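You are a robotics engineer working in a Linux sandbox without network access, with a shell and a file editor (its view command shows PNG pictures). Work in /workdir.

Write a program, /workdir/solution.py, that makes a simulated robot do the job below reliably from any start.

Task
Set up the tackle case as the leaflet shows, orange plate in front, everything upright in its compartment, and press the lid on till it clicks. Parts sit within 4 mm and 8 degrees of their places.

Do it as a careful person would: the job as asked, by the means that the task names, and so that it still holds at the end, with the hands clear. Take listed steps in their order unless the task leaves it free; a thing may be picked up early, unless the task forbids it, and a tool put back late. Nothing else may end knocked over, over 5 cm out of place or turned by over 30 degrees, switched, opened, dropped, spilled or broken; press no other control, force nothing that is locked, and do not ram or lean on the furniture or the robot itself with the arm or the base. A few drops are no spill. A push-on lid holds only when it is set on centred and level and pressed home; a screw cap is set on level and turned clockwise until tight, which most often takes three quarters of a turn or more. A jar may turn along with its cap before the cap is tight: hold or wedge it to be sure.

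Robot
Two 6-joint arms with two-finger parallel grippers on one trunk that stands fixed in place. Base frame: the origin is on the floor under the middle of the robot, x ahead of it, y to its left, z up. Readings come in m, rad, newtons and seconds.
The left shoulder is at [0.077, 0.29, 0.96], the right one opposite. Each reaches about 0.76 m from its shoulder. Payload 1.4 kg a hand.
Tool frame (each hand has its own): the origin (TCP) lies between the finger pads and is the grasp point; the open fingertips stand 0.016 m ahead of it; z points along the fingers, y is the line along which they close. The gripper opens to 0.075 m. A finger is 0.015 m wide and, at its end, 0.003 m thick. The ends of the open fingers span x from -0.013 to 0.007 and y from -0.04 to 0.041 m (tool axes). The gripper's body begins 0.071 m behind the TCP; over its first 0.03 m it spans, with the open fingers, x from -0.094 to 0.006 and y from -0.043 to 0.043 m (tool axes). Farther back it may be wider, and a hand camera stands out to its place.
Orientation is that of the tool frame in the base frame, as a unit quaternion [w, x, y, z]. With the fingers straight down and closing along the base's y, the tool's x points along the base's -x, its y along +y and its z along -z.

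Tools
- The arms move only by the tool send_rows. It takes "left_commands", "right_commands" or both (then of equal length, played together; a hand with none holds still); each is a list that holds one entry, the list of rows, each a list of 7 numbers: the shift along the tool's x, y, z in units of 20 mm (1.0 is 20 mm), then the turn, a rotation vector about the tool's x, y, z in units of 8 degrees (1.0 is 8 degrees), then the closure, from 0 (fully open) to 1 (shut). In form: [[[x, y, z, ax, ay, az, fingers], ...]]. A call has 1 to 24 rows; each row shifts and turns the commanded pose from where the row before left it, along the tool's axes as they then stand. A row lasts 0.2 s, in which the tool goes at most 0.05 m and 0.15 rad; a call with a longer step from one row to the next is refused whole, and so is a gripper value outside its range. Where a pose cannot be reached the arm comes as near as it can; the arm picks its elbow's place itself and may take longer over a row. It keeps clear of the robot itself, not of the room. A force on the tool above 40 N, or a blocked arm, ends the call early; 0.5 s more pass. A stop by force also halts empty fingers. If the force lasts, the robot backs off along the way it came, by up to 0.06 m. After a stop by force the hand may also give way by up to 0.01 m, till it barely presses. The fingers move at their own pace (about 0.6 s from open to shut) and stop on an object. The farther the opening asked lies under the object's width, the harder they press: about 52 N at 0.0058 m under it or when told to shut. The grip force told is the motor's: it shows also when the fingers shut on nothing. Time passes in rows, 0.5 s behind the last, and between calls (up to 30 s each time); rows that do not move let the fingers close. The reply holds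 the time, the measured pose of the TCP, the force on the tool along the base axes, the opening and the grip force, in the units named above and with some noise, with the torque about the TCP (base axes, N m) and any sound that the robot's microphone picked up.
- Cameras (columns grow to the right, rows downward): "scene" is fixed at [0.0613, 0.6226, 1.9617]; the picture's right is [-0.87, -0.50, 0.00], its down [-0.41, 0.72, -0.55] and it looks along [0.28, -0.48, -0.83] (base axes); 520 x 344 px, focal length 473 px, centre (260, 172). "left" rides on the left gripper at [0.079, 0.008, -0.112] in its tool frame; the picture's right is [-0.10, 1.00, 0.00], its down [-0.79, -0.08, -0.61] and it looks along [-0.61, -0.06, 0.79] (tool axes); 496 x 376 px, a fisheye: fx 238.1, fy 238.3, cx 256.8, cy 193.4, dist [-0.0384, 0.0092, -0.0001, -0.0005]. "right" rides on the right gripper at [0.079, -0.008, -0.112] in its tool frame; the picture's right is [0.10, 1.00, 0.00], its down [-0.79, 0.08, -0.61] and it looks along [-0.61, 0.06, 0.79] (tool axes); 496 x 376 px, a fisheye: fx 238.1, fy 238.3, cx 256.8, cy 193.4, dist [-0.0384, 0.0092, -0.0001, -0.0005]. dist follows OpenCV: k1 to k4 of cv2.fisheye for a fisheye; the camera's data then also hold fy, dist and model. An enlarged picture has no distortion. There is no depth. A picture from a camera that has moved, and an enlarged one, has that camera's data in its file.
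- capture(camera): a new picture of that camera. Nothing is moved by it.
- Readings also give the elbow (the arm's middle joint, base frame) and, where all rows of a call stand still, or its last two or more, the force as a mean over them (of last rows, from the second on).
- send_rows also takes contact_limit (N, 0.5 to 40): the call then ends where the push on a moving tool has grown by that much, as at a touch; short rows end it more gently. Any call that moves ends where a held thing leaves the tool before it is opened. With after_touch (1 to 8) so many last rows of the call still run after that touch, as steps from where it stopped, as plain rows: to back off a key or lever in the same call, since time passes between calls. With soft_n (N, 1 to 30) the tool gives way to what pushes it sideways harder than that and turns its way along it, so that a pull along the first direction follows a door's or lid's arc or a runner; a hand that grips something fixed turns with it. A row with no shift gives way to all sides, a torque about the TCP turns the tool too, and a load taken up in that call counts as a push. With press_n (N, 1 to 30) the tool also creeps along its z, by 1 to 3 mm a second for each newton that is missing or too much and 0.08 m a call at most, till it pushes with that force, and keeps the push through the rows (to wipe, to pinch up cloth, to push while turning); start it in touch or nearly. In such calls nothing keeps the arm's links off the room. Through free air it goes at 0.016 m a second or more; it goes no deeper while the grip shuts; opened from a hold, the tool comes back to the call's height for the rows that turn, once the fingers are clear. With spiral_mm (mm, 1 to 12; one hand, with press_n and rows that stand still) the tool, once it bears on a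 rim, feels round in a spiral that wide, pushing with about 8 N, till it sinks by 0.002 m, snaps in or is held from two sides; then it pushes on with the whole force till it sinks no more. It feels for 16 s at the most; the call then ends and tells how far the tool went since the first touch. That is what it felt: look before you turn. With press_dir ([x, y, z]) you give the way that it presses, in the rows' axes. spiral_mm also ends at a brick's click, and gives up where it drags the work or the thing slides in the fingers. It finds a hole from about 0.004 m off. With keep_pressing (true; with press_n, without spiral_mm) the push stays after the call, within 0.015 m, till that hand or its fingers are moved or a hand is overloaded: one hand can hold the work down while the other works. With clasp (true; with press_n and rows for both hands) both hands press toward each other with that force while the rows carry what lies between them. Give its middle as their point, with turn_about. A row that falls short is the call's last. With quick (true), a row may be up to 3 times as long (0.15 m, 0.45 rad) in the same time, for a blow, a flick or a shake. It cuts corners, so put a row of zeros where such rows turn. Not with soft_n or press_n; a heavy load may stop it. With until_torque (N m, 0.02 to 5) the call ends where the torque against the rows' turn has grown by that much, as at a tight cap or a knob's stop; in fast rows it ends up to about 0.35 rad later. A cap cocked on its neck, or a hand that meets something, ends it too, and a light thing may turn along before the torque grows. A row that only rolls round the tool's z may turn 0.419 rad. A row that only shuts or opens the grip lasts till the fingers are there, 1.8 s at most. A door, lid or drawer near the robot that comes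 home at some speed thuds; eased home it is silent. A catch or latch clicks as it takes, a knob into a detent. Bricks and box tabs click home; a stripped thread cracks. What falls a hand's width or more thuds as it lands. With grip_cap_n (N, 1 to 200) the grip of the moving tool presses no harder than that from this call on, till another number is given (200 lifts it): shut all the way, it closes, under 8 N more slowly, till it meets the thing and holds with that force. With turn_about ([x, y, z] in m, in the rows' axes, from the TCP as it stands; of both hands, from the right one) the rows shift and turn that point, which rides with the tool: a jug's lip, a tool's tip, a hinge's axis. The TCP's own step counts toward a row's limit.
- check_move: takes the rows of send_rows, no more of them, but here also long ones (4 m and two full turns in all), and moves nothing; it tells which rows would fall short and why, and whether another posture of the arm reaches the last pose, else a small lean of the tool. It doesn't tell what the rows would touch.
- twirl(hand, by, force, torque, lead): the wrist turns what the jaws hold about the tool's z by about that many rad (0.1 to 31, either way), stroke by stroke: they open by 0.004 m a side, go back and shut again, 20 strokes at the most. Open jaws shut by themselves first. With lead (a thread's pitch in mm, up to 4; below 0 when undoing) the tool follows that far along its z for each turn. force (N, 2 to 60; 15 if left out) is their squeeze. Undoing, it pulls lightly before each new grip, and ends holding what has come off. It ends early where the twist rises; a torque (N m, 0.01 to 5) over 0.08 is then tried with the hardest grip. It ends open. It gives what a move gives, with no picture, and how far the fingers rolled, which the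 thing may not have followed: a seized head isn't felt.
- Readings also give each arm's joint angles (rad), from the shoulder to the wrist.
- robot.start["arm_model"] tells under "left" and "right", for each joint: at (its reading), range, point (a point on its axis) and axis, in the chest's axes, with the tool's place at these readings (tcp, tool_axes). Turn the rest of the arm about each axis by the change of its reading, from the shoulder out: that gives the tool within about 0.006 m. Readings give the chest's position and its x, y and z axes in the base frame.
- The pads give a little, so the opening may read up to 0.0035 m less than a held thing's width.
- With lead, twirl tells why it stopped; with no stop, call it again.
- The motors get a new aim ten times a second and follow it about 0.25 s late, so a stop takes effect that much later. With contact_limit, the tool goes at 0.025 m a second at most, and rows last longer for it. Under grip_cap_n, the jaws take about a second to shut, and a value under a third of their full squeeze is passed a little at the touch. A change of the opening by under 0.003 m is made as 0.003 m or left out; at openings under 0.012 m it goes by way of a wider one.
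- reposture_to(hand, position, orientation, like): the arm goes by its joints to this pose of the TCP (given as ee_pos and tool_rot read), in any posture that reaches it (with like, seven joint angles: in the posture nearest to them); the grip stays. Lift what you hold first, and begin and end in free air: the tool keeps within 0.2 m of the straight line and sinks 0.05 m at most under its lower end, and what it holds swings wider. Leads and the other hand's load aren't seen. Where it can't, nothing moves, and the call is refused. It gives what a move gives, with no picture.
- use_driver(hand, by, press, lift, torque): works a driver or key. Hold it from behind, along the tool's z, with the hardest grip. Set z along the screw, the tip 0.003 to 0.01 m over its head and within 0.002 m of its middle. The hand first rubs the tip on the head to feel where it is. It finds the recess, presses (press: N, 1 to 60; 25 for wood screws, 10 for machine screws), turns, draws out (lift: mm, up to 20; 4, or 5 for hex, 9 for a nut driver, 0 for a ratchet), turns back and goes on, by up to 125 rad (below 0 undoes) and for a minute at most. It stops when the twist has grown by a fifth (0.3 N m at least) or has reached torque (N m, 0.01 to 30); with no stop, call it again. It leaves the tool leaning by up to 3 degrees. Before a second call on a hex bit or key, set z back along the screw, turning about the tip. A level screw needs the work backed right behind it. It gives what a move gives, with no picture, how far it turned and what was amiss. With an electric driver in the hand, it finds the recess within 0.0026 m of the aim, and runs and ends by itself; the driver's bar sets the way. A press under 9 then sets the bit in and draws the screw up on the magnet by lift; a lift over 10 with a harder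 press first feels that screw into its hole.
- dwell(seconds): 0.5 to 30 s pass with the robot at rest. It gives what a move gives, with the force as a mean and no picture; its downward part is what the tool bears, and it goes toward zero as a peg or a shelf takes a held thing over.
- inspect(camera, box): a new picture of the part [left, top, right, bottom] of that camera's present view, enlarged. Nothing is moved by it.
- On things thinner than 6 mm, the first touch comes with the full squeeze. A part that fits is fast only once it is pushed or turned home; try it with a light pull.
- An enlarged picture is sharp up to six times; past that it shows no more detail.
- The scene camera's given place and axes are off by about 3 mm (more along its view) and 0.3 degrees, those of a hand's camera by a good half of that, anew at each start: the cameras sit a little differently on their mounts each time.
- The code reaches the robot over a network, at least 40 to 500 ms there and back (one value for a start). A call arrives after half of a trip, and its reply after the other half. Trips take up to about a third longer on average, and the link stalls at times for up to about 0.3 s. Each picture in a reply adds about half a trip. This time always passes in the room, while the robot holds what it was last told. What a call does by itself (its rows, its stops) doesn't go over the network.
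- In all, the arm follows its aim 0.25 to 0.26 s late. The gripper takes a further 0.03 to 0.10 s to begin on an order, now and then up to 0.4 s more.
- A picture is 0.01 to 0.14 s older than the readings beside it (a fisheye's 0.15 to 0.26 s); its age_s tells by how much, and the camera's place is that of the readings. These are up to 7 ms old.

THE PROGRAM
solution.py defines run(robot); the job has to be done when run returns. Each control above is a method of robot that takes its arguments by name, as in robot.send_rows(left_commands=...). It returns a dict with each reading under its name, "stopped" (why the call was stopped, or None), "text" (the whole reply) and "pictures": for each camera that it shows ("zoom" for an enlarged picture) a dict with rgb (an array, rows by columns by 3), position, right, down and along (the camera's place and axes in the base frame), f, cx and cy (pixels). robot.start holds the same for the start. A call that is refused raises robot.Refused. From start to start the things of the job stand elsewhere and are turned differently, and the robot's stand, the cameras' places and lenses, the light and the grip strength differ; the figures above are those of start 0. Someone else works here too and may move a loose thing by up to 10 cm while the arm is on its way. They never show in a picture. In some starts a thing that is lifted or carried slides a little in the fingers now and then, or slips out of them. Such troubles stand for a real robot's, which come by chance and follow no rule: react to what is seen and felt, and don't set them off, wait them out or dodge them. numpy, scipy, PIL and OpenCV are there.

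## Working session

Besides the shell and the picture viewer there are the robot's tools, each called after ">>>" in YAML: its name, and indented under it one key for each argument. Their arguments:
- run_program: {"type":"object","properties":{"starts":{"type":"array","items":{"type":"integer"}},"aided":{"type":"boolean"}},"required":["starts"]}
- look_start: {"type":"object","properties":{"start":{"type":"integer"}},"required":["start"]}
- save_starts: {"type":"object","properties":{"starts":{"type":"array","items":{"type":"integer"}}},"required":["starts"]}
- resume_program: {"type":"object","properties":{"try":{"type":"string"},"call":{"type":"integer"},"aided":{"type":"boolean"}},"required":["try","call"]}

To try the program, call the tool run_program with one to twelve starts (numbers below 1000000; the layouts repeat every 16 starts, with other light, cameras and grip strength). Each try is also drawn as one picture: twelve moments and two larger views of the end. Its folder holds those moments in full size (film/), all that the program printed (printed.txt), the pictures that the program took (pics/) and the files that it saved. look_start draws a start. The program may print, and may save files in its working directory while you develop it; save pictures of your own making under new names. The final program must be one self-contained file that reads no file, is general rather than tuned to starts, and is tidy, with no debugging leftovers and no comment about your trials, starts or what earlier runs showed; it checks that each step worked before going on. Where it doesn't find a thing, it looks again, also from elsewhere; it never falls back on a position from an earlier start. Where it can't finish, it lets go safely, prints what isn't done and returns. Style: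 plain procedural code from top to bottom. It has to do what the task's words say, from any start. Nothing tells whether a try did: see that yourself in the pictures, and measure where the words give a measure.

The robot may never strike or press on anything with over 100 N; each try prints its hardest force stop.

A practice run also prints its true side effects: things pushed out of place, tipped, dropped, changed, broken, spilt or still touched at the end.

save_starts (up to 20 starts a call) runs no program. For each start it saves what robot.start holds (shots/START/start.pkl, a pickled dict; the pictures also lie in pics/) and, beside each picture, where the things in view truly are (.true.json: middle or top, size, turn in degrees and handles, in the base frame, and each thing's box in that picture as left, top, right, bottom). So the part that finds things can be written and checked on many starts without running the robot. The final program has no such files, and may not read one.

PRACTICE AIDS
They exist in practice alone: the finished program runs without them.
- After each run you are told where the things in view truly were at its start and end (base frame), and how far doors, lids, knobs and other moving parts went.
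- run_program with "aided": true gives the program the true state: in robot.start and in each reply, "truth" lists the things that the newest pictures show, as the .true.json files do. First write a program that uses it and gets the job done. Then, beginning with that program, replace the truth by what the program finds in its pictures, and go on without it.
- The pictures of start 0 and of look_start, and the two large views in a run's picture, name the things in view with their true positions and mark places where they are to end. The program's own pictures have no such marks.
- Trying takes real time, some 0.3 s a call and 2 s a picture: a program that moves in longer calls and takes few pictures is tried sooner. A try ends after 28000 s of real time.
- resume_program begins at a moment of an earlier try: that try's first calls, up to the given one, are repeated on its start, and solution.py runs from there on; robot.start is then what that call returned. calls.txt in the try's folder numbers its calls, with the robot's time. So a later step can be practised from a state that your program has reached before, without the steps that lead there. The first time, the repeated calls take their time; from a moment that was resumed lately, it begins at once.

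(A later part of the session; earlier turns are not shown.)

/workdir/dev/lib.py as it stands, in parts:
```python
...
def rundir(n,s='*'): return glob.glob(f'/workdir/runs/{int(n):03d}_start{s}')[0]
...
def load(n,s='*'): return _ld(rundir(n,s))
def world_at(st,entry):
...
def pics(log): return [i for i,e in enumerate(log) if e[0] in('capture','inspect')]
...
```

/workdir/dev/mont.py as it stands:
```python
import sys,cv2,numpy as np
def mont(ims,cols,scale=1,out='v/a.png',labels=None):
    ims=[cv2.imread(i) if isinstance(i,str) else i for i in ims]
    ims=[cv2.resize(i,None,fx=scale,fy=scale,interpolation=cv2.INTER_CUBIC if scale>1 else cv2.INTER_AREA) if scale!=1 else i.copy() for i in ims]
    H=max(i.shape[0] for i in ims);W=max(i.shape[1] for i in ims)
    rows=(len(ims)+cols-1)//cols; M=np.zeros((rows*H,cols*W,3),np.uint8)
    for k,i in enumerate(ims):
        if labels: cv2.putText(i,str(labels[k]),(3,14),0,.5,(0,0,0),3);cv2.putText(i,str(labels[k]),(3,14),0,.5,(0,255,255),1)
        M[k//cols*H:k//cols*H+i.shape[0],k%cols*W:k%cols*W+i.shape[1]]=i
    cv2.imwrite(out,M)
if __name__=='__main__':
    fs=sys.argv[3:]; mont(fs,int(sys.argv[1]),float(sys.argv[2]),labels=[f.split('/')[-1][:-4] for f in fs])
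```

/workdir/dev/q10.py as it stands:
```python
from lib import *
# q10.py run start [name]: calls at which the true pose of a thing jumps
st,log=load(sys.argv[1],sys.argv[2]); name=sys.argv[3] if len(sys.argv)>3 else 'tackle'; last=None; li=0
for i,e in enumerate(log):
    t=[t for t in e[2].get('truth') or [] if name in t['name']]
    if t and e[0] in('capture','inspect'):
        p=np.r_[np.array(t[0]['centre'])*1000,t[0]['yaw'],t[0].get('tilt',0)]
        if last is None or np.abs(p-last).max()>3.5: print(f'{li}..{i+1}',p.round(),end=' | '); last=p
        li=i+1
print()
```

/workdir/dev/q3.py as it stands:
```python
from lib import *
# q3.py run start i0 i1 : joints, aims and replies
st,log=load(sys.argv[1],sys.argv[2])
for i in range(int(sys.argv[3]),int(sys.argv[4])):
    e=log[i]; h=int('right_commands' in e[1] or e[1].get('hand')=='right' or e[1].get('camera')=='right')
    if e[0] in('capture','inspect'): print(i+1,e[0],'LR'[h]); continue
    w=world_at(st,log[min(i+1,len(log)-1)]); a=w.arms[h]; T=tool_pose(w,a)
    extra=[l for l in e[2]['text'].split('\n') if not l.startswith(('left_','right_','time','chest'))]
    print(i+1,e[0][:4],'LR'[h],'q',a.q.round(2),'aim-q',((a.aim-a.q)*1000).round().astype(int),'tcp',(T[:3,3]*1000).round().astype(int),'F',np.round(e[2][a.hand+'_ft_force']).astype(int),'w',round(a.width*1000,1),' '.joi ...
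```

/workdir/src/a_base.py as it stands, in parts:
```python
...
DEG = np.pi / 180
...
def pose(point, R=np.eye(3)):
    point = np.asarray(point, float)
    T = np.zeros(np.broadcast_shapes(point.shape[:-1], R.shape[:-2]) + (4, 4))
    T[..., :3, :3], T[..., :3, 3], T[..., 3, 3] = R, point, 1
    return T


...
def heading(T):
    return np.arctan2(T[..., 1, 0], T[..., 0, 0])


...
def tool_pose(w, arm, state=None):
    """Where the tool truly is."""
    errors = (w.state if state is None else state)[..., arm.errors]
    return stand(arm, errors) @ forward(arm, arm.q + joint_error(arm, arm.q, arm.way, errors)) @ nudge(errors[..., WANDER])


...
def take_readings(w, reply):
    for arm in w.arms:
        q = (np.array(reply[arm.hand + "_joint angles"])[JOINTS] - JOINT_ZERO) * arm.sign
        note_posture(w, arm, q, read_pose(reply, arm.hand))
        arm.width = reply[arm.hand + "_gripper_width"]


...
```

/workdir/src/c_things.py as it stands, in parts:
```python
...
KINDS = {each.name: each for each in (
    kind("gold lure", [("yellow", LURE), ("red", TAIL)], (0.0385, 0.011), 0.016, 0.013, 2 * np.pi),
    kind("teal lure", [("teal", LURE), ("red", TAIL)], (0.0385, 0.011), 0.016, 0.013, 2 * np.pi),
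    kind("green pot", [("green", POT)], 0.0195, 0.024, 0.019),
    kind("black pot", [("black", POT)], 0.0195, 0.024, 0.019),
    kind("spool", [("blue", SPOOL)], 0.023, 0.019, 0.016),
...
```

View /workdir/runs/036_start77/film.png

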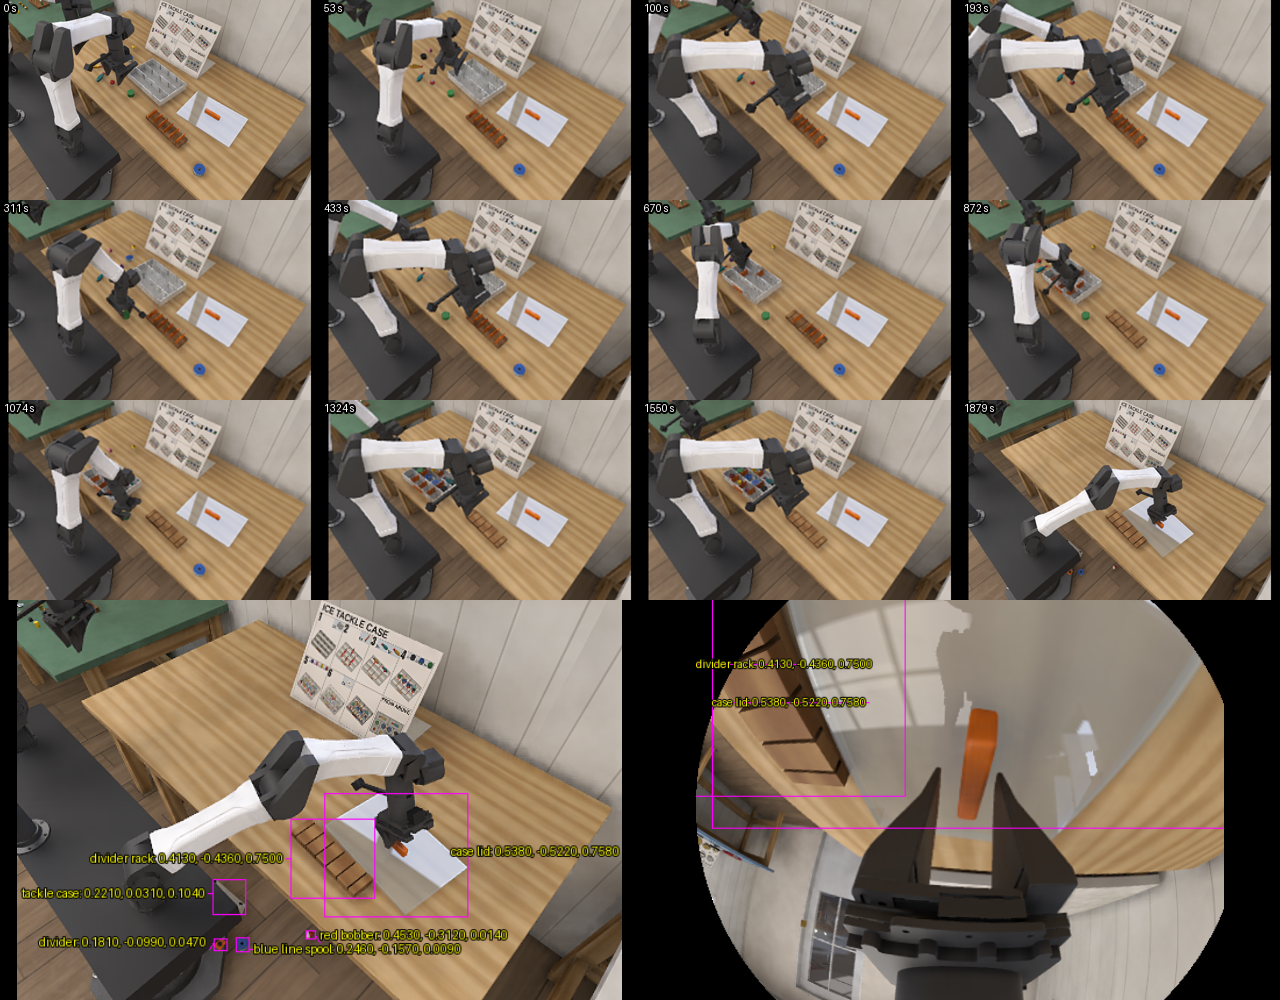

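```bash
cd /workdir/dev; sed -i "s/if not l.startswith(('left_','right_','time','chest'))/if not l.startswith(('left_','right_','time','chest')) and 'joints allow' not in l/" q3.py; python3 q3.py 36 71 218 235; echo; python3 q3.py 36 68 856 923 | cut -c1-170
```

```text
219 repo R q [ 0.17  0.37  1.42  1.12 -0.53 -0.94] aim-q [ 104  295 -396  153 -170 -317] tcp [ 440 -183  236] F [ 1  1 -1] w 45.2 
220 send R q [ 0.17  0.37  1.42  1.12 -0.53 -0.94] aim-q [0 0 0 0 0 0] tcp [ 440 -183  236] F [-4 -1 -2] w 45.2 right hand out of reach, approached as far as the arm can: row 1 (row 1: the arm would meet the other arm; short by 0.007 m and 0.035 rad)
221 repo L q [-0.79  1.09  0.78  0.87 -0.32 -0.63] aim-q [-12 -15  12 -20 -22 -13] tcp [479 -79  87] F [-5  6  0] w 1.3 
222 send L q [-0.79  1.08  0.79  0.85 -0.33 -0.64] aim-q [ -8 -10   6  -6 -10  -7] tcp [481 -80  89] F [ 4 -5  0] w 1.3 
223 inspect L
224 send L q [-0.79  1.09  0.79  0.85 -0.33 -0.65] aim-q [-14  59  72 -99 -37 -62] tcp [480 -80  87] F [-4  5  0] w 1.3 left hand out of reach, approached as far as the arm can: row 1 (row 1: the arm would meet the other arm; short by 0.015 m and 0.035 rad)
225 send L q [-0.79  1.09  0.79  0.85 -0.33 -0.65] aim-q [ -14   75   93 -135  -38  -63] tcp [480 -80  87] F [-1  2  0] w 1.3 left hand out of reach, approached as far as the arm can: row 1 (row 1: the arm would meet the other arm; short by 0.022 m and 0.017 rad)
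226 send L q [-0.79  1.09  0.79  0.85 -0.33 -0.65] aim-q [0 0 0 0 0 0] tcp [480 -80  87] F [-1  2  0] w 1.3 left hand out of reach, approached as far as the arm can: row 1 (row 1: the arm would meet the other arm; short by 0.019 m and 0.017 rad)
227 send L q [-0.79  1.09  0.79  0.86 -0.33 -0.65] aim-q [ -1   9 -41  37  -3  -2] tcp [480 -80  87] F [-4  5 -1] w 20.3 
228 send L q [-0.8   1.09  0.78  0.87 -0.33 -0.65] aim-q [ -1   9 -77  69  -3  -2] tcp [479 -80  89] F [-3  5 -1] w 20.3 
229 send L q [-0.8   1.08  0.78  0.87 -0.33 -0.65] aim-q [0 0 0 0 0 0] tcp [480 -80  91] F [-3  5 -1] w 20.3 left hand out of reach, approached as far as the arm can: row 3 (row 3: the arm would meet the other arm; short by 0.003 m and 0.0 rad)
230 repo L q [-0.79  1.09  0.77  0.87 -0.33 -0.65] aim-q [ 1251 -1096  1048   264   384   965] tcp [480 -80  91] F [ 0 -1  0] w 20.3 
231 send L q [-0.2   0.07  1.92  0.89 -0.14 -0.23] aim-q [ 657  -83 -100  245  193  550] tcp [359 251 192] F [ 4 -2  0] w 20.3 
232 send L q [ 0.45 -0.01  1.83  1.13  0.04  0.31] aim-q [ 9  3 -9  7 12  8] tcp [301 420 236] F [-3 -1 -1] w 20.3 
233 repo R q [ 0.17  0.37  1.41  1.12 -0.53 -0.94] aim-q [-626 -407  421   28  476  686] tcp [ 440 -182  236] F [-1  0 -1] w 45.2 
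234 send R q [ 0.17  0.37  1.41  1.12 -0.53 -0.94] aim-q [-626 -407  421   28  476  686] tcp [ 440 -182  236] F [ 2 -1  1] w 45.2 

857 send R q [-0.07  1.05  0.87  0.85 -0.42 -1.4 ] aim-q [ 1  1 -7  0  3 -2] tcp [ 633 -309   89] F [3 0 0] w 37.0 stops so far: 1, the hardest at 40 N
858 send R q [-0.06  1.05  0.87  0.85 -0.42 -1.4 ] aim-q [-1 -2 -1 -5  1 -1] tcp [ 634 -310   89] F [-6  0  0] w 31.0 stops so far: 1, the hardest at 40 N
859 capture R
860 inspect R
861 send R q [-0.06  1.07  0.91  0.79 -0.42 -1.4 ] aim-q [  1  -2  42 -42   3  -2] tcp [ 634 -307   70] F [ 1 -2  1] w 31.0 stops so far: 1, the hardest at 40 N
862 send R q [-0.06  1.07  0.94  0.76 -0.42 -1.4 ] aim-q [  2  -3   9 -15   2  -1] tcp [ 631 -307   61] F [4 0 0] w 31.0 stops so far: 1, the hardest at 40 N
863 inspect R
864 send R q [-0.06  1.07  0.96  0.74 -0.42 -1.4 ] aim-q [  1  42   2 -23   2  -2] tcp [ 633 -307   57] F [ 6 -1  2] w 31.0 stops so far: 1, the hardest at 40 N
865 send R q [-0.06  1.1   0.97  0.71 -0.42 -1.4 ] aim-q [  1  29   2 -22   2  -2] tcp [ 631 -306   41] F [-7  0  0] w 31.0 stops so far: 1, the hardest at 40 N
866 send R q [-0.06  1.11  0.97  0.7  -0.42 -1.4 ] aim-q [ 1 23 -3 -2  2 -3] tcp [ 633 -307   38] F [0 0 2] w 31.0 stops so far: 1, the hardest at 40 N
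867 send R q [-0.06  1.11  0.97  0.7  -0.42 -1.4 ] aim-q [   1  -76 -215  284    2   -2] tcp [ 633 -306   38] F [-5  1  3] w 17.0 stops so far: 1, the hardest at 40 N
868 send R q [-0.06  1.05  0.8   0.96 -0.42 -1.39] aim-q [  1 -20 -45  19  -5 -14] tcp [ 625 -306  104] F [-1  1 -3] w 13.8 stops so far: 1, the hardest at 40 N
869 send R q [-0.06  1.05  0.77  0.99 -0.42 -1.39] aim-q [ -33 -266  434   99  -37  -37] tcp [ 626 -306  112] F [-3  0 -2] w 13.8 stops so far: 1, the hardest at 40 N
870 send R q [-0.09  0.81  1.2   1.09 -0.45 -1.42] aim-q [ 736  309 -523   10   41  443] tcp [ 517 -306  108] F [ 5  0 -1] w 13.8 stops so far: 1, the hardest at 40 N
871 send R q [ 0.65  1.11  0.71  1.08 -0.41 -0.98] aim-q [  3  11 -32  16   1   1] tcp [470  46  91] F [-6 -5 -2] w 13.8 stops so far: 1, the hardest at 40 N
872 capture R
873 inspect R
874 send R q [ 0.64  1.11  0.68  1.09 -0.41 -0.96] aim-q [ -1  19 -12 -20  -3  -1] tcp [472  47  98] F [5 5 0] w 13.8 stops so far: 1, the hardest at 40 N
875 send R q [ 0.64  1.11  0.69  1.07 -0.41 -0.96] aim-q [ -3  13 -27   3  -3  -1] tcp [474  48  92] F [0 0 0] w 13.8 stops so far: 1, the hardest at 40 N
876 capture R
877 send R q [ 0.64  1.12  0.71  1.05 -0.41 -0.96] aim-q [ -1  20 -33   9  -3  -1] tcp [473  47  85] F [ 3  1 -1] w 13.8 stops so far: 1, the hardest at 40 N
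878 send R q [ 0.64  1.12  0.72  1.04 -0.41 -0.96] aim-q [ -1   0  10 -26  -3  -1] tcp [473  47  83] F [2 2 0] w 13.5 stops so far: 1, the hardest at 40 N
879 send R q [ 0.65  1.12  0.74  1.01 -0.41 -0.96] aim-q [ -1   0  21 -28  -3  -1] tcp [475  49  79] F [0 0 0] w 13.5 stops so far: 1, the hardest at 40 N
880 send R q [ 0.64  1.12  0.74  1.01 -0.41 -0.96] aim-q [ -1   0  60 -70  -3  -1] tcp [474  49  79] F [8 5 3] w 13.5 stops so far: 1, the hardest at 40 N
881 send R q [ 0.64  1.1   0.78  0.98 -0.41 -0.96] aim-q [ -1  15  27 -43  -4  -1] tcp [474  49  78] F [6 5 4] w 13.8 stops so far: 1, the hardest at 40 N
882 send R q [ 0.64  1.09  0.81  0.94 -0.41 -0.96] aim-q [0 0 0 0 0 0] tcp [475  50  74] F [-1 -2 12] w 14.0 stops so far: 1, the hardest at 40 N
883 send R q [ 0.64  1.09  0.82  0.92 -0.42 -0.95] aim-q [  -6    4 -144  144   -3   -8] tcp [475  52  72] F [-1 -3 22] w 14.0 stops so far: 1, the hardest at 40 N
884 send R q [ 0.64  1.09  0.82  0.93 -0.43 -0.96] aim-q [  -6    8 -141  138   11   -8] tcp [474  53  74] F [-3 -4 11] w 14.0 stops so far: 1, the hardest at 40 N
885 send R q [ 0.64  1.13  0.72  0.99 -0.43 -0.97] aim-q [ 11 -61 -43  76   9  16] tcp [480  55  79] F [-8 -6  0] w 13.8 stops so far: 1, the hardest at 40 N
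886 send R q [ 0.65  1.12  0.67  1.07 -0.4  -0.96] aim-q [-12 -56  30 -18 -34  10] tcp [477  50  94] F [ 2  0 -2] w 13.8 stops so far: 1, the hardest at 40 N
887 send R q [ 0.64  1.07  0.69  1.07 -0.42 -0.95] aim-q [0 0 0 0 0 0] tcp [476  53 114] F [ 5  3 -2] w 13.8 stops so far: 1, the hardest at 40 N
888 repo R q [ 0.64  1.08  0.7   1.06 -0.41 -0.95] aim-q [ -8  54 -72  55   5 -22] tcp [475  52 109] F [-1  0 -1] w 13.8 stops so far: 1, the hardest at 40 N
889 send R q [ 0.64  1.13  0.64  1.11 -0.41 -0.96] aim-q [ -6   8 -18   8   1  -5] tcp [474  48  99] F [-2 -1 -1] w 13.8 stops so far: 1, the hardest at 40 N
890 capture R
891 inspect R
892 send R q [ 0.63  1.13  0.61  1.13 -0.41 -0.95] aim-q [ -1  -7  29 -32  -4   0] tcp [476  47 104] F [ 9  6 -1] w 13.8 stops so far: 1, the hardest at 40 N
893 send R q [ 0.64  1.13  0.66  1.1  -0.41 -0.95] aim-q [ -2  -9 -20   3  -3  -2] tcp [474  45  91] F [-10  -6  -3] w 13.8 stops so far: 1, the hardest at 40 N
894 capture R
895 send R q [ 0.64  1.12  0.69  1.07 -0.41 -0.95] aim-q [ -1 -15   2 -17  -4   0] tcp [475  46  88] F [-1 -1 -2] w 13.8 stops so far: 1, the hardest at 40 N
896 send R q [ 0.64  1.12  0.67  1.07 -0.41 -0.95] aim-q [ -1 -15  52 -53  -4   0] tcp [478  48  93] F [-7 -5 -3] w 13.8 stops so far: 1, the hardest at 40 N
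897 send R q [ 0.64  1.11  0.72  1.02 -0.41 -0.95] aim-q [ -1 -15  48 -45  10   0] tcp [478  50  86] F [7 6 2] w 13.2 stops so far: 1, the hardest at 40 N
898 send R q [ 0.64  1.1   0.74  1.   -0.42 -0.95] aim-q [ -1 -15  86 -85  10   0] tcp [478  50  85] F [8 6 3] w 13.2 stops so far: 1, the hardest at 40 N
899 send R q [ 0.64  1.07  0.81  0.95 -0.42 -0.95] aim-q [  -6   -5 -104   94   -4   -7] tcp [478  50  84] F [6 4 5] w 13.2 stops so far: 1, the hardest at 40 N
900 send R q [ 0.63  1.06  0.74  1.03 -0.42 -0.95] aim-q [-717  287 -403  385  -47 -436] tcp [477  50 108] F [-4 -2 -2] w 13.2 stops so far: 1, the hardest at 40 N
901 send R q [-0.08  1.34  0.34  1.4  -0.46 -1.38] aim-q [-7 -1  0 10 -5 -2] tcp [ 585 -304   66] F [-4  1 -2] w 13.2 stops so far: 1, the hardest at 40 N
902 inspect R
903 send R q [-0.07  1.36  0.34  1.39 -0.45 -1.37] aim-q [  3  51  -1  20  -8 -10] tcp [ 584 -304   57] F [-1 -1  2] w 13.2 stops so far: 1, the hardest at 40 N
904 send R q [-0.07  1.37  0.33  1.39 -0.45 -1.37] aim-q [  3  64  14   8  -1 -12] tcp [ 586 -304   55] F [-1  0  7] w 13.2 stops so far: 1, the hardest at 40 N
905 send R q [-0.07  1.37  0.33  1.38 -0.45 -1.37] aim-q [  4  83  11   8   7 -15] tcp [ 587 -304   54] F [-3  0  9] w 13.2 stops so far: 1, the hardest at 40 N
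906 send R q [-0.07  1.44  0.25  1.44 -0.46 -1.36] aim-q [  4  18 103 -74  10 -18] tcp [ 579 -303   41] F [-3 -1 11] w 13.5 stops so far: 1, the hardest at 40 N
907 send R q [-0.07  1.38  0.31  1.39 -0.46 -1.37] aim-q [  0  49  33 -73  11  -6] tcp [ 589 -304   54] F [-4 -1 12] w 13.5 stops so far: 1, the hardest at 40 N
908 send R q [-0.07  1.38  0.31  1.38 -0.46 -1.37] aim-q [ 0 10 30 -4  2 -6] tcp [ 590 -304   55] F [ 1 -1 11] w 13.5 stops so far: 1, the hardest at 40 N
909 send R q [-0.07  1.38  0.36  1.37 -0.46 -1.37] aim-q [  0  10 -22  27   2  -6] tcp [ 581 -303   42] F [-3  0  0] w 32.5 stops so far: 1, the hardest at 40 N
910 send R q [-0.07  1.37  0.38  1.38 -0.46 -1.37] aim-q [  0  10 -39  31   2  -6] tcp [ 577 -303   41] F [5 0 1] w 32.3 stops so far: 1, the hardest at 40 N
911 send R q [-0.08  1.38  0.35  1.4  -0.46 -1.38] aim-q [  0 -16   2  15   2  -6] tcp [ 580 -303   47] F [-2  0  1] w 32.5 stops so far: 1, the hardest at 40 N
912 send R q [-0.07  1.39  0.3   1.41 -0.46 -1.38] aim-q [  0 -32  67  -2   2   5] tcp [ 584 -303   51] F [ 2  0 -1] w 32.5 stops so far: 1, the hardest at 40 N
913 send R q [-0.07  1.4   0.31  1.41 -0.46 -1.38] aim-q [  0 -34  53 -15   2   4] tcp [ 580 -303   47] F [-1  0  0] w 32.5 stops so far: 1, the hardest at 40 N
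914 send R q [-0.07  1.41  0.26  1.44 -0.46 -1.38] aim-q [  0 -48 100 -40   1   4] tcp [ 582 -303   51] F [1 1 0] w 32.5 stops so far: 1, the hardest at 40 N
915 send R q [-0.07  1.42  0.26  1.45 -0.46 -1.38] aim-q [  0 -59 103 -46  -7   5] tcp [ 579 -303   47] F [ 1  0 -1] w 32.5 stops so far: 1, the hardest at 40 N
916 send R q [-0.07  1.42  0.24  1.46 -0.46 -1.38] aim-q [  0 -57 120 -62  -6   5] tcp [ 579 -303   52] F [ 0  0 -1] w 32.5 stops so far: 1, the hardest at 40 N
917 send R q [-0.07  1.35  0.37  1.4  -0.46 -1.38] aim-q [  0  43 -25  14   2  -6] tcp [ 579 -303   57] F [-7  1  2] w 32.5 stops so far: 1, the hardest at 40 N
918 send R q [-0.07  1.38  0.37  1.39 -0.46 -1.38] aim-q [  0 -17 -26  16  -5   7] tcp [ 574 -303   41] F [ 5 -1  1] w 32.5 stops so far: 1, the hardest at 40 N
919 send R q [-0.08  1.44  0.24  1.48 -0.46 -1.38] aim-q [ 11 -83 126 -82  10   6] tcp [ 571 -303   41] F [ 0  1 -3] w 32.5 stops so far: 1, the hardest at 40 N
920 send R q [-0.07  1.41  0.26  1.46 -0.45 -1.38] aim-q [  5 -44 106 -56  -9   5] tcp [ 580 -304   56] F [0 0 1] w 32.5 stops so far: 1, the hardest at 40 N
921 send R q [-0.07  1.42  0.25  1.47 -0.45 -1.38] aim-q [-11 -61 109 -69  -9   5] tcp [ 575 -303   48] F [ 0  0 -1] w 32.5 stops so far: 1, the hardest at 40 N
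922 send R q [-0.08  1.46  0.23  1.49 -0.46 -1.39] aim-q [  5 -97 133 -86  -6   8] tcp [ 569 -303   36] F [ 0  1 -1] w 32.5 stops so far: 1, the hardest at 40 N
923 send R q [-0.08  1.46  0.23  1.49 -0.46 -1.39] aim-q [  5 -97 133 -86  -6   8] tcp [ 569 -303   36] F [ 1  0 -1] w 32.5 stops so far: 1, the hardest at 40 NTraceback (most recent call last):
  File "/workdir/dev/q3.py", line 5, in <module>
    e=log[i]; h=int('right_commands' in e[1] or e[1].get('hand')=='right' or e[1].get('camera')=='right')
      ~~~^^^
IndexError: list index out of range
```

```bash
cd /workdir/dev; cat > /tmp/a.py <<'E'
import sys; sys.path.insert(0,'/workdir/dev')
from lib import *
st,log=load(36,76); i=pics(log)[-1]; w=world_at(st,log[i])
for t in w.things: print(t.sort.name,t.pose[:3,3],heading(t.pose)/DEG)
print([ (t['name'],t['centre'],t['yaw']) for t in log[i][2]['truth']])
import pickle
u=type('U',(pickle.Unpickler,),{'persistent_load':lambda s,k: None if k=='robot' else KINDS[k]})
w=u(open(rundir(36,76)+'/ck845.pkl','rb')).load()
print([(t.sort.name,t.pose[:3,3],heading(t.pose)/DEG) for t in w.things]); print([(T[:2,3],round(heading(T)/DEG)) for T in w.rack])
E
python3 /tmp/a.py; cat sh2.py
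```

```text
divider [ 0.513 -0.453  0.008] 54.79997519918662
[('tackle case', [0.434, -0.04, 0.761], -99.0), ('divider', [0.424, -0.108, 0.762], -99.0), ('divider', [0.375, -0.031, 0.762], -99.0), ('divider', [0.364, -0.099, 0.762], -99.0), ('divider', [0.386, 0.036, 0.762], -99.0), ('divider', [0.446, 0.027, 0.762], -99.0), ('divider', [0.496, -0.05, 0.762], -99.0), ('gold jigging lure', [0.505, 0.016, 0.752], -100.0), ('teal jigging lure', [0.485, -0.12, 0.752], -100.0), ('green bait pot', [0.45, 0.062, 0.756], -88.0), ('blue line spool', [0.439, -0.009, 0.753], 63.0), ('blue line spool', [0.431, -0.073, 0.753], -84.0), ('black bait pot', [0.418, -0.143, 0.756], 28.0), ('red bobber', [0.391, 0.071, 0.761], 80.0), ('yellow bobber', [0.38, 0.002, 0.761], 88.0), ('pink depth weight', [0.37, -0.065, 0.759], -32.0)]
[('lid', array([ 0.532, -0.461, -0.001]), np.float64(76.59822192302133)), ('divider', array([ 0.513, -0.453,  0.008]), np.float64(54.79997519918662))]
[(array([ 0.35 , -0.265]), 175), (array([ 0.35 , -0.301]), 173), (array([ 0.343, -0.341]), 177), (array([ 0.333, -0.445]), -3), (array([ 0.342, -0.374]), 177), (array([ 0.342, -0.409]), -4), (array([ 0.513, -0.453]), 55)]
from lib import *
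# sh2.py run scale cols start:idx[r] ...
n,scale,cols=sys.argv[1],float(sys.argv[2]),int(sys.argv[3]); ims=[]; L=[]; C={}
for arg in sys.argv[4:]:
    s,a=arg.split(':')
    if s not in C: C[s]=load(n,s)
    st,log=C[s]; P=pics(log)
    i=max(p for p in P if p<int(a.rstrip('r'))); w,v=view_at(st,log[i]); im=bgr(v)
    if not a.endswith('r'):
        items=[(t.sort,t.pose) for t in w.things]+[(x.held.sort,tool_pose(w,x)@x.held.pose) for x in w.arms if x.held]
        for sort,T in items:
            for _,shape in sort.parts:
                if apply(inv(v.pose),apply(T,shape))[:,2].min()>.02: dots(im,outline(v,apply(T,shape))[1],(0,255,0))
        dots(im,project(v,apply(case_pose(w),rim_points()[0])),(0,0,255))
    ims.append(im); L.append(f'{s}:{i+1}')
mont(ims,cols,scale,labels=L)
```

```bash
cd /workdir/dev; sed -i "s/and 'joints allow' not in l/and 'joints allow' not in l and 'stops so far' not in l/" q3.py; python3 sh2.py 36 0.85 3 68:863 68:873 68:876 68:890 68:891 68:894
```

```text
(no output)
```

View /workdir/v/a.png

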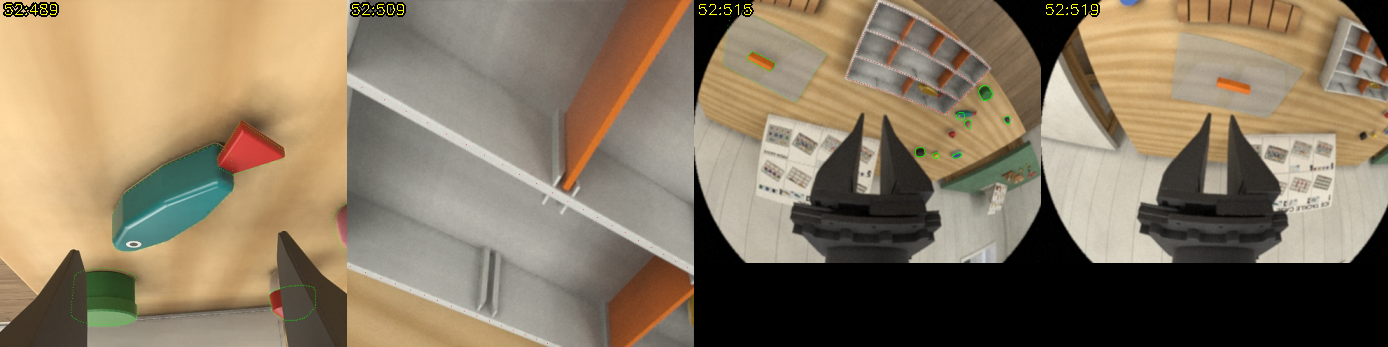

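```bash
cd /workdir; cat dev/mont.py; ls -la v/ dev/v 2>/dev/null | head -20
```

```text
import sys,cv2,numpy as np
def mont(ims,cols,scale=1,out='v/a.png',labels=None):
    ims=[cv2.imread(i) if isinstance(i,str) else i for i in ims]
    ims=[cv2.resize(i,None,fx=scale,fy=scale,interpolation=cv2.INTER_CUBIC if scale>1 else cv2.INTER_AREA) if scale!=1 else i.copy() for i in ims]
    H=max(i.shape[0] for i in ims);W=max(i.shape[1] for i in ims)
    rows=(len(ims)+cols-1)//cols; M=np.zeros((rows*H,cols*W,3),np.uint8)
    for k,i in enumerate(ims):
        if labels: cv2.putText(i,str(labels[k]),(3,14),0,.5,(0,0,0),3);cv2.putText(i,str(labels[k]),(3,14),0,.5,(0,255,255),1)
        M[k//cols*H:k//cols*H+i.shape[0],k%cols*W:k%cols*W+i.shape[1]]=i
    cv2.imwrite(out,M)
if __name__=='__main__':
    fs=sys.argv[3:]; mont(fs,int(sys.argv[1]),float(sys.argv[2]),labels=[f.split('/')[-1][:-4] for f in fs])
v/:
total 16804
drwxr-xr-x 2 agent agent    4096 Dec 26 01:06 .
drwxr-xr-x 9 agent agent    4096 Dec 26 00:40 ..
-rw-r--r-- 1 agent agent  608741 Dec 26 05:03 a.png
-rw-r--r-- 1 agent agent 1041373 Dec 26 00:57 b.png
-rw-r--r-- 1 agent agent 2619732 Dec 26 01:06 lay.png
-rw-r--r-- 1 agent agent 3368323 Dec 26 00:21 scenes0.png
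-rw-r--r-- 1 agent agent 3154412 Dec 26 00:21 scenes1.png
-rw-r--r-- 1 agent agent 3144733 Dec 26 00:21 scenes2.png
-rw-r--r-- 1 agent agent 3247742 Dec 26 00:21 scenes3.png
```

```bash
cd /workdir; sed -i "s#out='v/a.png'#out='/workdir/v/a.png'#" dev/mont.py; python3 dev/sh2.py 36 0.85 3 68:863 68:873 68:876 68:890 68:891 68:894
```

```text
(no output)
```

View /workdir/v/a.png

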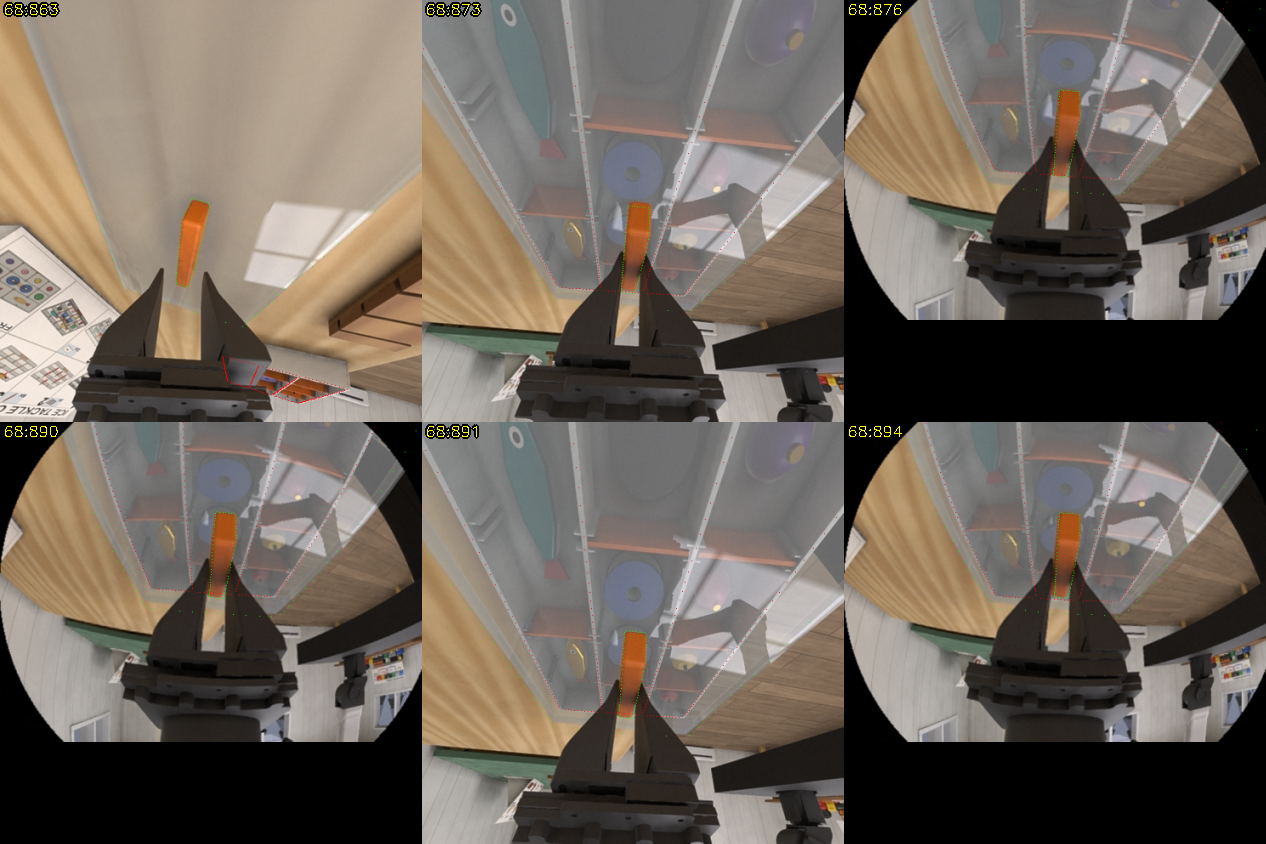

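```bash
cd /workdir; cat > /tmp/a.py <<'E'
import sys; sys.path.insert(0,'/workdir/dev')
from lib import *
for d in sorted(glob.glob('runs/03[456]_*')):
    N=open(d+'/notes.txt').read().split('\n'); k=[i for i,l in enumerate(N) if ' pack lid (' in l]
    if not k: continue
    print(d[5:],' | '.join(l.split(' ',1)[1].replace('np.float64','').replace('array','').replace('  ',' ') for l in N[k[-1]:] if any(x in l for x in('pack lid',' grip',' lid [','width','heard')))[:330])
st,log=load(36,68)
for i in pics(log):
    if i>855:
        t=[t for t in log[i][2]['truth'] if 'lid' in t['name']]; print(i+1,len(log[i][2]['truth']),t and {k:t[0][k] for k in('centre','yaw','tilt')})
E
python3 /tmp/a.py
```

```text
034_start49 pack lid ('right', ([ 0.563, -0.293]), (0.0), 15) | width 0.0134 | grip [ 0.1 0.3 -1.6 0.2 0.1 -3.3] | lid [-0.2 0.2 -0.8 -3.9 -0.5 -4.5] | TEXT heard: snap
034_start51 pack lid ('right', ([ 0.554, -0.444]), (0.2), 20) | width 0.0136 | grip [-1.1 -0.4 0.8 -0. -0. -3.3] | lid [ 0.2 -0.3 -0.4 1.2 -4.  0.1] | TEXT heard: snap
034_start53 pack lid ('right', ([ 0.572, -0.545]), (1.6), 25) | width 0.0143 | grip [ -0.3  0.3  2.5 -0.1 -0.1 -10.5] | lid [-1.6 1.4 -0.4 -0.  6.6 -2.5] | TEXT heard: snap
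034_start56 pack lid ('right', ([ 0.618, -0.314]), (0.2), 25) | width 0.0136 | grip [0.3 0.3 0.2 0. 0. 1.6] | lid [ 1.7 -0.8 -0.5 -2.4 0.9 4.3] | TEXT heard: snap
034_start58 pack lid ('right', ([ 0.511, -0.551]), (0.0), 15) | width 0.0137 | grip [ 0.479 0.36  0.283 -0.015 -0.018 0.247] | lid [-0.1 0.3 -1. -1.1 -0.6 -0.4] | TEXT heard: snap
034_start59 pack lid ('right', ([ 0.541, -0.462]), (0.0), 15) | width 0.0137 | grip [-0. -0.1 0.1 -0.4 -0.2 2.1] | lid [ 0.4 -0.2 -0.6 -1.5 -1.2 4.1] | TEXT heard: snap
035_start48 pack lid ('right', ([ 0.632, -0.495]), (3.9), 30) | width 0.0136 | grip [ 2.1 -0.3 -7.3 0.  0.  4.6] | lid [ 0.6 0.9 0.  6.1 -1.3 -4. ] | TEXT heard: snap
035_start50 pack lid ('right', ([ 0.58 , -0.359]), (0.1), 20) | width 0.0137 | grip [-0.365 -0.201 -0.435 -0.065 -0.084 -0.716] | lid [-0.5 0.2 -1.  2.6 -0.1 4.2] | TEXT heard: snap
035_start57 pack lid ('right', ([ 0.449, -0.664]), (0.1), 20) | width 0.0135 | grip [-1. -0.6 1. -0.2 -0.1 4.4] | lid [ 0.1 -0.1 -1.1 -0.3 -0.1 2.2] | TEXT heard: snap
035_start63 pack lid ('right', ([ 0.567, -0.463]), (1.6), 25) | width 0.0145 | grip [ -0.1  0.2  4.1  0.1  0.1 -14.7] | lid [-1.9 0. -0.6 1.3 6.1 -5.1] | TEXT heard: snap
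036_start66 pack lid ('right', ([ 0.507, -0.349]), (0.6), 20) | width 0.0135 | grip [-1.6 -0.9 1. -0.4 -0.4 -1.1] | lid [-5.8 -0.5 -1.9 -4.4 29.3 10.7] | TEXT heard: snap
036_start68 pack lid ('right', ([ 0.638, -0.305]), (3.1), 25) | width 0.017 | grip [-0.4 1.3 -2.8 0. -0. 21.2] | lid [ 0.8 -1.  5. -13.7 -5.3  3.1] | grip [ 2.3 0.5 -1.8 -0.2 -0.2 10.4] | lid [ 4.1 -4.  9.2 -29.8 -23.4 -1.8] | grip [-1.9 -0.5 -5.4 -1. -0.4 -0.7]
036_start70 pack lid ('right', ([ 0.595, -0.555]), (2.6), 25) | width 0.0149 | grip [ 1.4 0.7 -2.7 -0.1 0.  4.4] | lid [ 0.3 0.5 -0.6 -3.1 -2.1 1.2] | TEXT heard: snap
036_start77 pack lid ('right', ([ 0.618, -0.55 ]), (5.0), 25) | width 0.0178 | TEXT heard: thud, thud, thud, thud | TEXT heard: thud | grip [ 1.8  0.1 -5.7 -0.3  1.2 -11. ]
036_start78 pack lid ('right', ([ 0.551, -0.512]), (0.5), 25) | width 0.0135 | grip [ 0.2 -0.3 -0.1 -0. -0.  1.9] | lid [-0.3 0.7 -0.7 7.5 -0.4 -2.3] | TEXT heard: snap
036_start79 pack lid ('right', ([ 0.45 , -0.666]), (0.6), 25) | width 0.0137 | grip [ 1.  0.5 0.4 0.  0. -9.3] | lid [ 0.3 -0.1 0.2 1.9 1.1 -1.1] | TEXT heard: snap
859 16 []
860 16 []
863 16 []
872 16 []
873 16 []
876 16 []
890 16 []
891 16 []
894 16 []
902 16 []
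```

```bash
cd /workdir; cat dev/ed.py; sed -n '/^818 pack/,/^856/p;/^750 pack/,/^777/p' runs/036_start77/notes.txt | cut -c1-150; for s in 66 68 70 76 77 78 79; do echo $s $(grep -c " pack " runs/036_start$s/notes.txt) $(grep -c " aside " runs/036_start$s/notes.txt) $(grep -c sunk runs/036_start$s/notes.txt) $(grep -c " width" runs/036_start$s/notes.txt) $(grep -c " watched" runs/036_start$s/notes.txt); done; sed -n '/pack lid/,$p' runs/036_start66/notes.txt | cut -c1-150; python3 dev/q10.py 36 66
```

```text
def sub(f,a,b,c=1):
    f='/workdir/'+f; s=open(f).read(); assert a in s,(f,a); open(f,'w').write(s.replace(a,b,c))
def between(f,a,b,new):
    f='/workdir/'+f; s=open(f).read(); i=s.index(a); j=s.index(b,i+1) if b else len(s); open(f,'w').write(s[:i]+new+s[j:])
750 pack yellow bobber None
750 aside yellow bobber [0.708 0.129] ('left', array([0.42 , 0.319]), np.float64(1.9))
754 measure 0.98 1 0.99
757 measure 0.98 1 0.98
760 sunk [ 8.3  0.1  0.8  1.7 21.   4. ]
760 pack yellow bobber None
760 aside yellow bobber [0.71  0.129] ('left', array([0.42 , 0.319]), np.float64(2.0))
766 measure 0.98 1 0.98
769 measure 1 1 0.99
772 sunk [0.6 0.3 1.  0.6 3.  4.4]
773 width 0.0259
777 measure 0.78 0.65 0.98
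818 pack pink weight ('left', array([0.587, 0.221]), np.float64(0.4), 20)
822 measure 0.83 1 0.98
825 measure 0.82 1 0.99
828 sunk [ 6.7  0.7  2.4 -2.8 30.9  3.6]
828 pack pink weight ('left', array([0.588, 0.221]), np.float64(0.5), 20)
833 measure 0.81 1 0.98
836 measure 0.83 1 0.99
839 sunk [ 4.   2.8  2.1 -8.3 16.1  4.1]
839 pack pink weight ('left', array([0.588, 0.22 ]), np.float64(0.4), 20)
844 measure 0.84 1 0.98
847 measure 0.81 1 0.99
850 sunk [-0.3 -0.6  0.   3.6  0.9  0.6]
851 width 0.0244
856 measure 0.88 0.59 0.94
66 25 7 30 30 6
68 28 12 27 24 6
70 20 5 23 23 6
76 31 18 23 22 7
77 30 10 35 31 6
78 20 8 25 25 6
79 23 7 25 24 10
824 pack lid ('right', array([ 0.58 , -0.357]), np.float64(0.0), 15)
829 measure 0.98 0.79 0.99
832 measure 0.99 0.75 0.91
835 sunk [ -3.9   0.3  -2.9   3.4 -14.5   5.5]
836 width 0.0135
837 STOP stopped in row 11 (right hand): the held thing left the tool; the commanded pose is now the measured one
838 SLIP [ 0.508 -0.348  0.116]
844 pack lid ('right', array([ 0.507, -0.351]), np.float64(0.0), 15)
848 measure 0.76 0.79 1
851 measure 0.75 0.75 0.89
854 sunk [ 0.6  0.1  0.2 -2.   4.2 -3.2]
855 width 0.0135
861 measure 0.63 0.46 0.9
861 grip [-0.1 -0.8  0.9  0.1  0.1  4.3]
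864 track True
869 lid [-3.6 -0.2  0.4 -0.1 14.6  6.2]
878 measure 0.63 0.46 0.89
878 grip [-0.008  0.161 -0.061  0.235  0.209  0.565]
881 track True
886 lid [-6.1 -0.1 -1.5  5.9 34.8  6.8]
895 measure 0.72 0.52 0.84
895 grip [ 0.5 -0.5  0.9 -0.   0.7 29.5]
901 laid [ 2.1 -0.1  2.7 -2.9 -8.8  2.9]
904 up 0.032 [ -7.   -0.2 -17.4]
906 pack lid ('right', array([ 0.511, -0.353]), np.float64(0.3), 20)
910 measure 0.75 0.77 1
913 measure 0.75 0.75 0.92
916 sunk [-0.2 -0.   0.2  1.   1.6  3.3]
917 width 0.0135
923 measure 0.74 0.47 0.88
923 grip [ 1.6 -0.5 -1.3  0.1  0.1  3.3]
926 track True
931 lid [-10.4   4.7   4.   11.2  44.5   8.2]
940 measure 0.7 0.57 0.87
940 grip [ 0.5 -1.1  0.9  0.5  0.4 39.8]
943 track True
948 lid [-10.7   1.8   4.2   4.9  50.3  10.5]
957 measure 0.75 0.59 0.86
957 grip [ 0.2 -0.1  0.4 -0.1  0.8  5.2]
963 laid [ 1.8 -0.1  4.9  0.1 -5.1 -0.3]
966 up 0.032 [-12.7   0.5 -20. ]
968 pack lid ('right', array([ 0.515, -0.355]), np.float64(0.4), 20)
972 measure 0.75 0.75 1
975 measure 0.75 0.74 0.89
978 sunk [ 3.2  0.4 -1.2 -0.7 13.5  3.4]
979 width 0.0135
985 measure 0.63 0.46 0.87
985 grip [-2.  -0.9  0.6  0.1  0.1  1.5]
988 track True
993 lid [-9.   2.1  3.7  6.9 35.3  4.6]
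1002 measure 0.68 0.47 0.85
1002 grip [ 0.9 -0.2  1.   2.   1.3 21.1]
1005 track True
1010 lid [-8.3 -0.5  1.5 -5.8 44.5  0.4]
1019 measure 0.74 0.5 0.82
1019 grip [ 1.  -0.1  1.2 -1.  -0.4  8.5]
1025 laid [ 1.4  0.3  5.1  3.8 -5.2  1. ]
1028 up 0.032 [ -8.9   0.4 -16.7]
1030 pack lid ('right', array([ 0.518, -0.355]), np.float64(0.9), 20)
1034 measure 0.77 0.76 1
1037 measure 0.75 0.75 0.99
1040 sunk [-1.  -0.  -0.3  0.6  1.5 -0.1]
1041 width 0.0135
1041 STOP stopped in row 5 (right hand): the held thing left the tool; the commanded pose is now the measured one
1042 SLIP [ 0.514 -0.354  0.085]
1048 pack lid ('right', array([ 0.509, -0.351]), np.float64(0.3), 15)
1052 measure 0.75 0.78 1
1055 measure 0.76 0.75 0.98
1058 sunk [-0.3  0.1 -1.   5.2 -2.9 -2.3]
1059 width 0.0135
1060 STOP stopped in row 4 (right hand): the held thing left the tool; the commanded pose is now the measured one
1061 SLIP [ 0.508 -0.352  0.113]
1067 pack lid ('right', array([ 0.507, -0.349]), np.float64(0.6), 20)
1071 measure 0.75 0.77 1
1074 measure 0.76 0.76 0.98
1077 sunk [ 4.1 -0.2 -2.3 -0.9 19.6 -6.3]
1078 width 0.0135
1084 measure 0.65 0.45 0.85
1084 grip [-1.6 -0.9  1.  -0.4 -0.4 -1.1]
1087 track True
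1092 lid [-5.8 -0.5 -1.9 -4.4 29.3 10.7]
1093 TEXT heard: snap
1097 up 0.034 [ 1.4 -0.3  2.1]
1101 CK 1101
0..4 [616.  66. 761.  79.   0.] | 186..201 [392.  38. 760. -29.   0.] | 204..217 [429.  64. 761. -88.   0.] | 
```

```bash
cd /workdir/dev; cat > q11.py <<'E'
from lib import *
# q11.py run start i0 i1 : sent command vs. reached joints (mrad), per call
st,log=load(sys.argv[1],sys.argv[2]); last={}
for i in range(int(sys.argv[3]),int(sys.argv[4])):
    e=log[i]; h=int('right_commands' in e[1] or e[1].get('hand')=='right' or e[1].get('camera')=='right')
    if e[0] in('capture','inspect'): print(i+1,e[0],'LR'[h]); continue
    a0=world_at(st,e).arms[h]; q0=a0.q.copy(); aim=a0.aim.copy(); take_readings(w:=world_at(st,e),e[2]); a=w.arms[h]; T=tool_pose(w,a)
    rows=e[1].get(a.hand+'_commands',[[]])[0]
    print(i+1,e[0][:4],len(rows),'q',a.q.round(2),'dq',((a.q-q0)*1000).round().astype(int),'aim-q',((aim-a.q)*1000).round().astype(int),'tcp',(T[:3,3]*1000).round().astype(int),'F',np.round(e[2][a.hand+'_ft_force']).astype(int),round(a.width*1000,1),(e[2]['stopped'] or '')[:40])
E
python3 q11.py 36 66 917 940; python3 q11.py 36 77 819 828
```

```text
918 send 8 q [-0.13  0.64  1.57  0.58 -0.    0.05] dq [ -1 -92 -69 181  -1   1] aim-q [  0 -24 -17   1   1   1] tcp [ 503 -352   88] F [-2 -1 -4] 13.5 
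919 send 4 q [-0.13  0.62  1.54  0.65 -0.    0.05] dq [  1 -28 -38  69   2  -4] aim-q [ -2 -25 -14  -3  -3  -5] tcp [ 502 -352  108] F [-1  0 -3] 13.5 
920 send 13 q [ 0.49  0.66  1.5   0.69 -0.18 -0.48] dq [ 617   46  -39   44 -182 -523] aim-q [ 264  312 -548  269 -115 -354] tcp [451 -80  98] F [-7 -4 -2] 13.5 
921 send 13 q [ 0.75  0.97  0.97  0.96 -0.29 -0.82] dq [ 260  307 -530  265 -108 -346] aim-q [  4   5 -18   4  -7  -9] tcp [427  63  92] F [-6 -5 -2] 13.5 
922 capture R
923 inspect R
924 send 2 q [ 0.75  0.97  0.93  0.99 -0.29 -0.82] dq [  5   1 -32  22   0  -2] aim-q [ 2 -9 -2 -9  0  1] tcp [427  68 100] F [-9 -8 -2] 13.5 
925 send 3 q [ 0.75  0.97  0.98  0.94 -0.29 -0.82] dq [ -7  -1  57 -45   0   2] aim-q [ -6  -8  -7 -12   0  -3] tcp [425  64  86] F [ 2  2 -1] 13.5 
926 capture R
927 send 2 q [ 0.74  0.98  0.97  0.94 -0.29 -0.82] dq [-4  2 -1 -3 -2 -2] aim-q [ -4  15 -33  -4   1   1] tcp [426  64  85] F [-6 -5 -2] 13.5 
928 send 2 q [ 0.75  0.99  0.97  0.92 -0.29 -0.82] dq [  6  12  -5 -26   0  -1] aim-q [  4   6 -12  -5   0   0] tcp [430  69  81] F [ 2  3 -1] 13.5 
929 send 3 q [ 0.75  0.99  0.97  0.91 -0.29 -0.82] dq [ -1  -1   8 -12   0   0] aim-q [  1  -4  11 -16   0  -1] tcp [431  70  80] F [2 2 1] 13.5 
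930 send 4 q [ 0.75  1.    0.97  0.9  -0.31 -0.82] dq [ -1  14  -9  -4 -19  -1] aim-q [ 0 21 -8  2 18  0] tcp [430  73  75] F [-5 -5  1] 13.5 
931 send 5 q [ 0.75  1.    0.99  0.86 -0.32 -0.82] dq [  0  -6  27 -42  -7   3] aim-q [ -1   0  39 -32  30  -4] tcp [432  76  73] F [6 5 4] 13.5 
932 send 11 q [ 0.75  0.99  1.02  0.83 -0.32 -0.82] dq [  1 -10  29 -29   2   4] aim-q [-1 11 11 -3 28 -8] tcp [432  76  71] F [ 3  2 13] 13.5 
933 send 11 q [ 0.75  0.99  1.03  0.82 -0.32 -0.82] dq [-1  2  5 -9 -2  0] aim-q [ 1 -2 -5  9  2  0] tcp [432  76  69] F [-1 -1 22] 13.5 
934 send 6 q [ 0.75  0.98  1.04  0.81 -0.32 -0.82] dq [ -2 -15  18 -13  -1   1] aim-q [  -3  -35 -133  137    0   -8] tcp [432  77  72] F [-1 -1  5] 13.5 
935 send 6 q [ 0.75  0.97  0.96  0.87 -0.29 -0.83] dq [ -1  -4 -80  67  33 -16] aim-q [ -5 -32 -53  70 -26   6] tcp [441  78  93] F [-2 -3 -3] 13.5 
936 send 4 q [ 0.74  0.97  0.88  0.97 -0.31 -0.82] dq [ -2  -1 -86  93 -25  10] aim-q [ -3 -31  33 -23 -14  10] tcp [438  80 115] F [ 0  0 -4] 13.5 
937 repo 0 q [ 0.75  0.97  0.89  0.97 -0.31 -0.82] dq [ 3 -3  7 -2  1  1] aim-q [-3  3 -7  2 -1 -1] tcp [438  80 115] F [ 0  0 -2] 13.5 
938 send 4 q [ 0.75  0.99  0.91  0.99 -0.29 -0.82] dq [ 3 19 26 22 21  4] aim-q [ 5 -1 11 -6  6  4] tcp [430  68  97] F [ 2  2 -1] 13.5 
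939 capture R
940 inspect R
820 send 2 q [-0.16  0.93  1.09  0.71 -0.03 -0.16] dq [-2 -1  0 -1 -1 -3] aim-q [ 4  4 -7  1  1  5] tcp [584 222  79] F [-2  1  0] 41.8 
821 capture L
822 inspect L
823 send 5 q [-0.16  0.97  1.09  0.67 -0.03 -0.15] dq [ -1  32   7 -42   2   0] aim-q [  3  24 -14   5  -2   2] tcp [588 221  64] F [-2  0  1] 41.8 
824 send 3 q [-0.16  0.98  1.12  0.65 -0.03 -0.15] dq [ -2  10  27 -20   0   0] aim-q [  3  21 -10   3   0   2] tcp [583 222  52] F [-4  0  1] 41.8 
825 inspect L
826 send 2 q [-0.16  0.98  1.13  0.63 -0.03 -0.16] dq [  0   4   6 -23   0   0] aim-q [  2  24 -19   9   0   2] tcp [586 222  50] F [-2  0  1] 41.8 
827 send 4 q [-0.16  1.01  1.14  0.6  -0.03 -0.15] dq [ -3  29  17 -36   1   1] aim-q [-2 22 -3 -3 -1  1] tcp [584 221  32] F [0 0 2] 41.8 
828 send 3 q [-0.16  1.04  1.14  0.59 -0.03 -0.16] dq [ 1 34 -4 -7 -1 -1] aim-q [  1  13  -8 -18   0   3] tcp [580 222  16] F [-6  1  2] 41.8 
```

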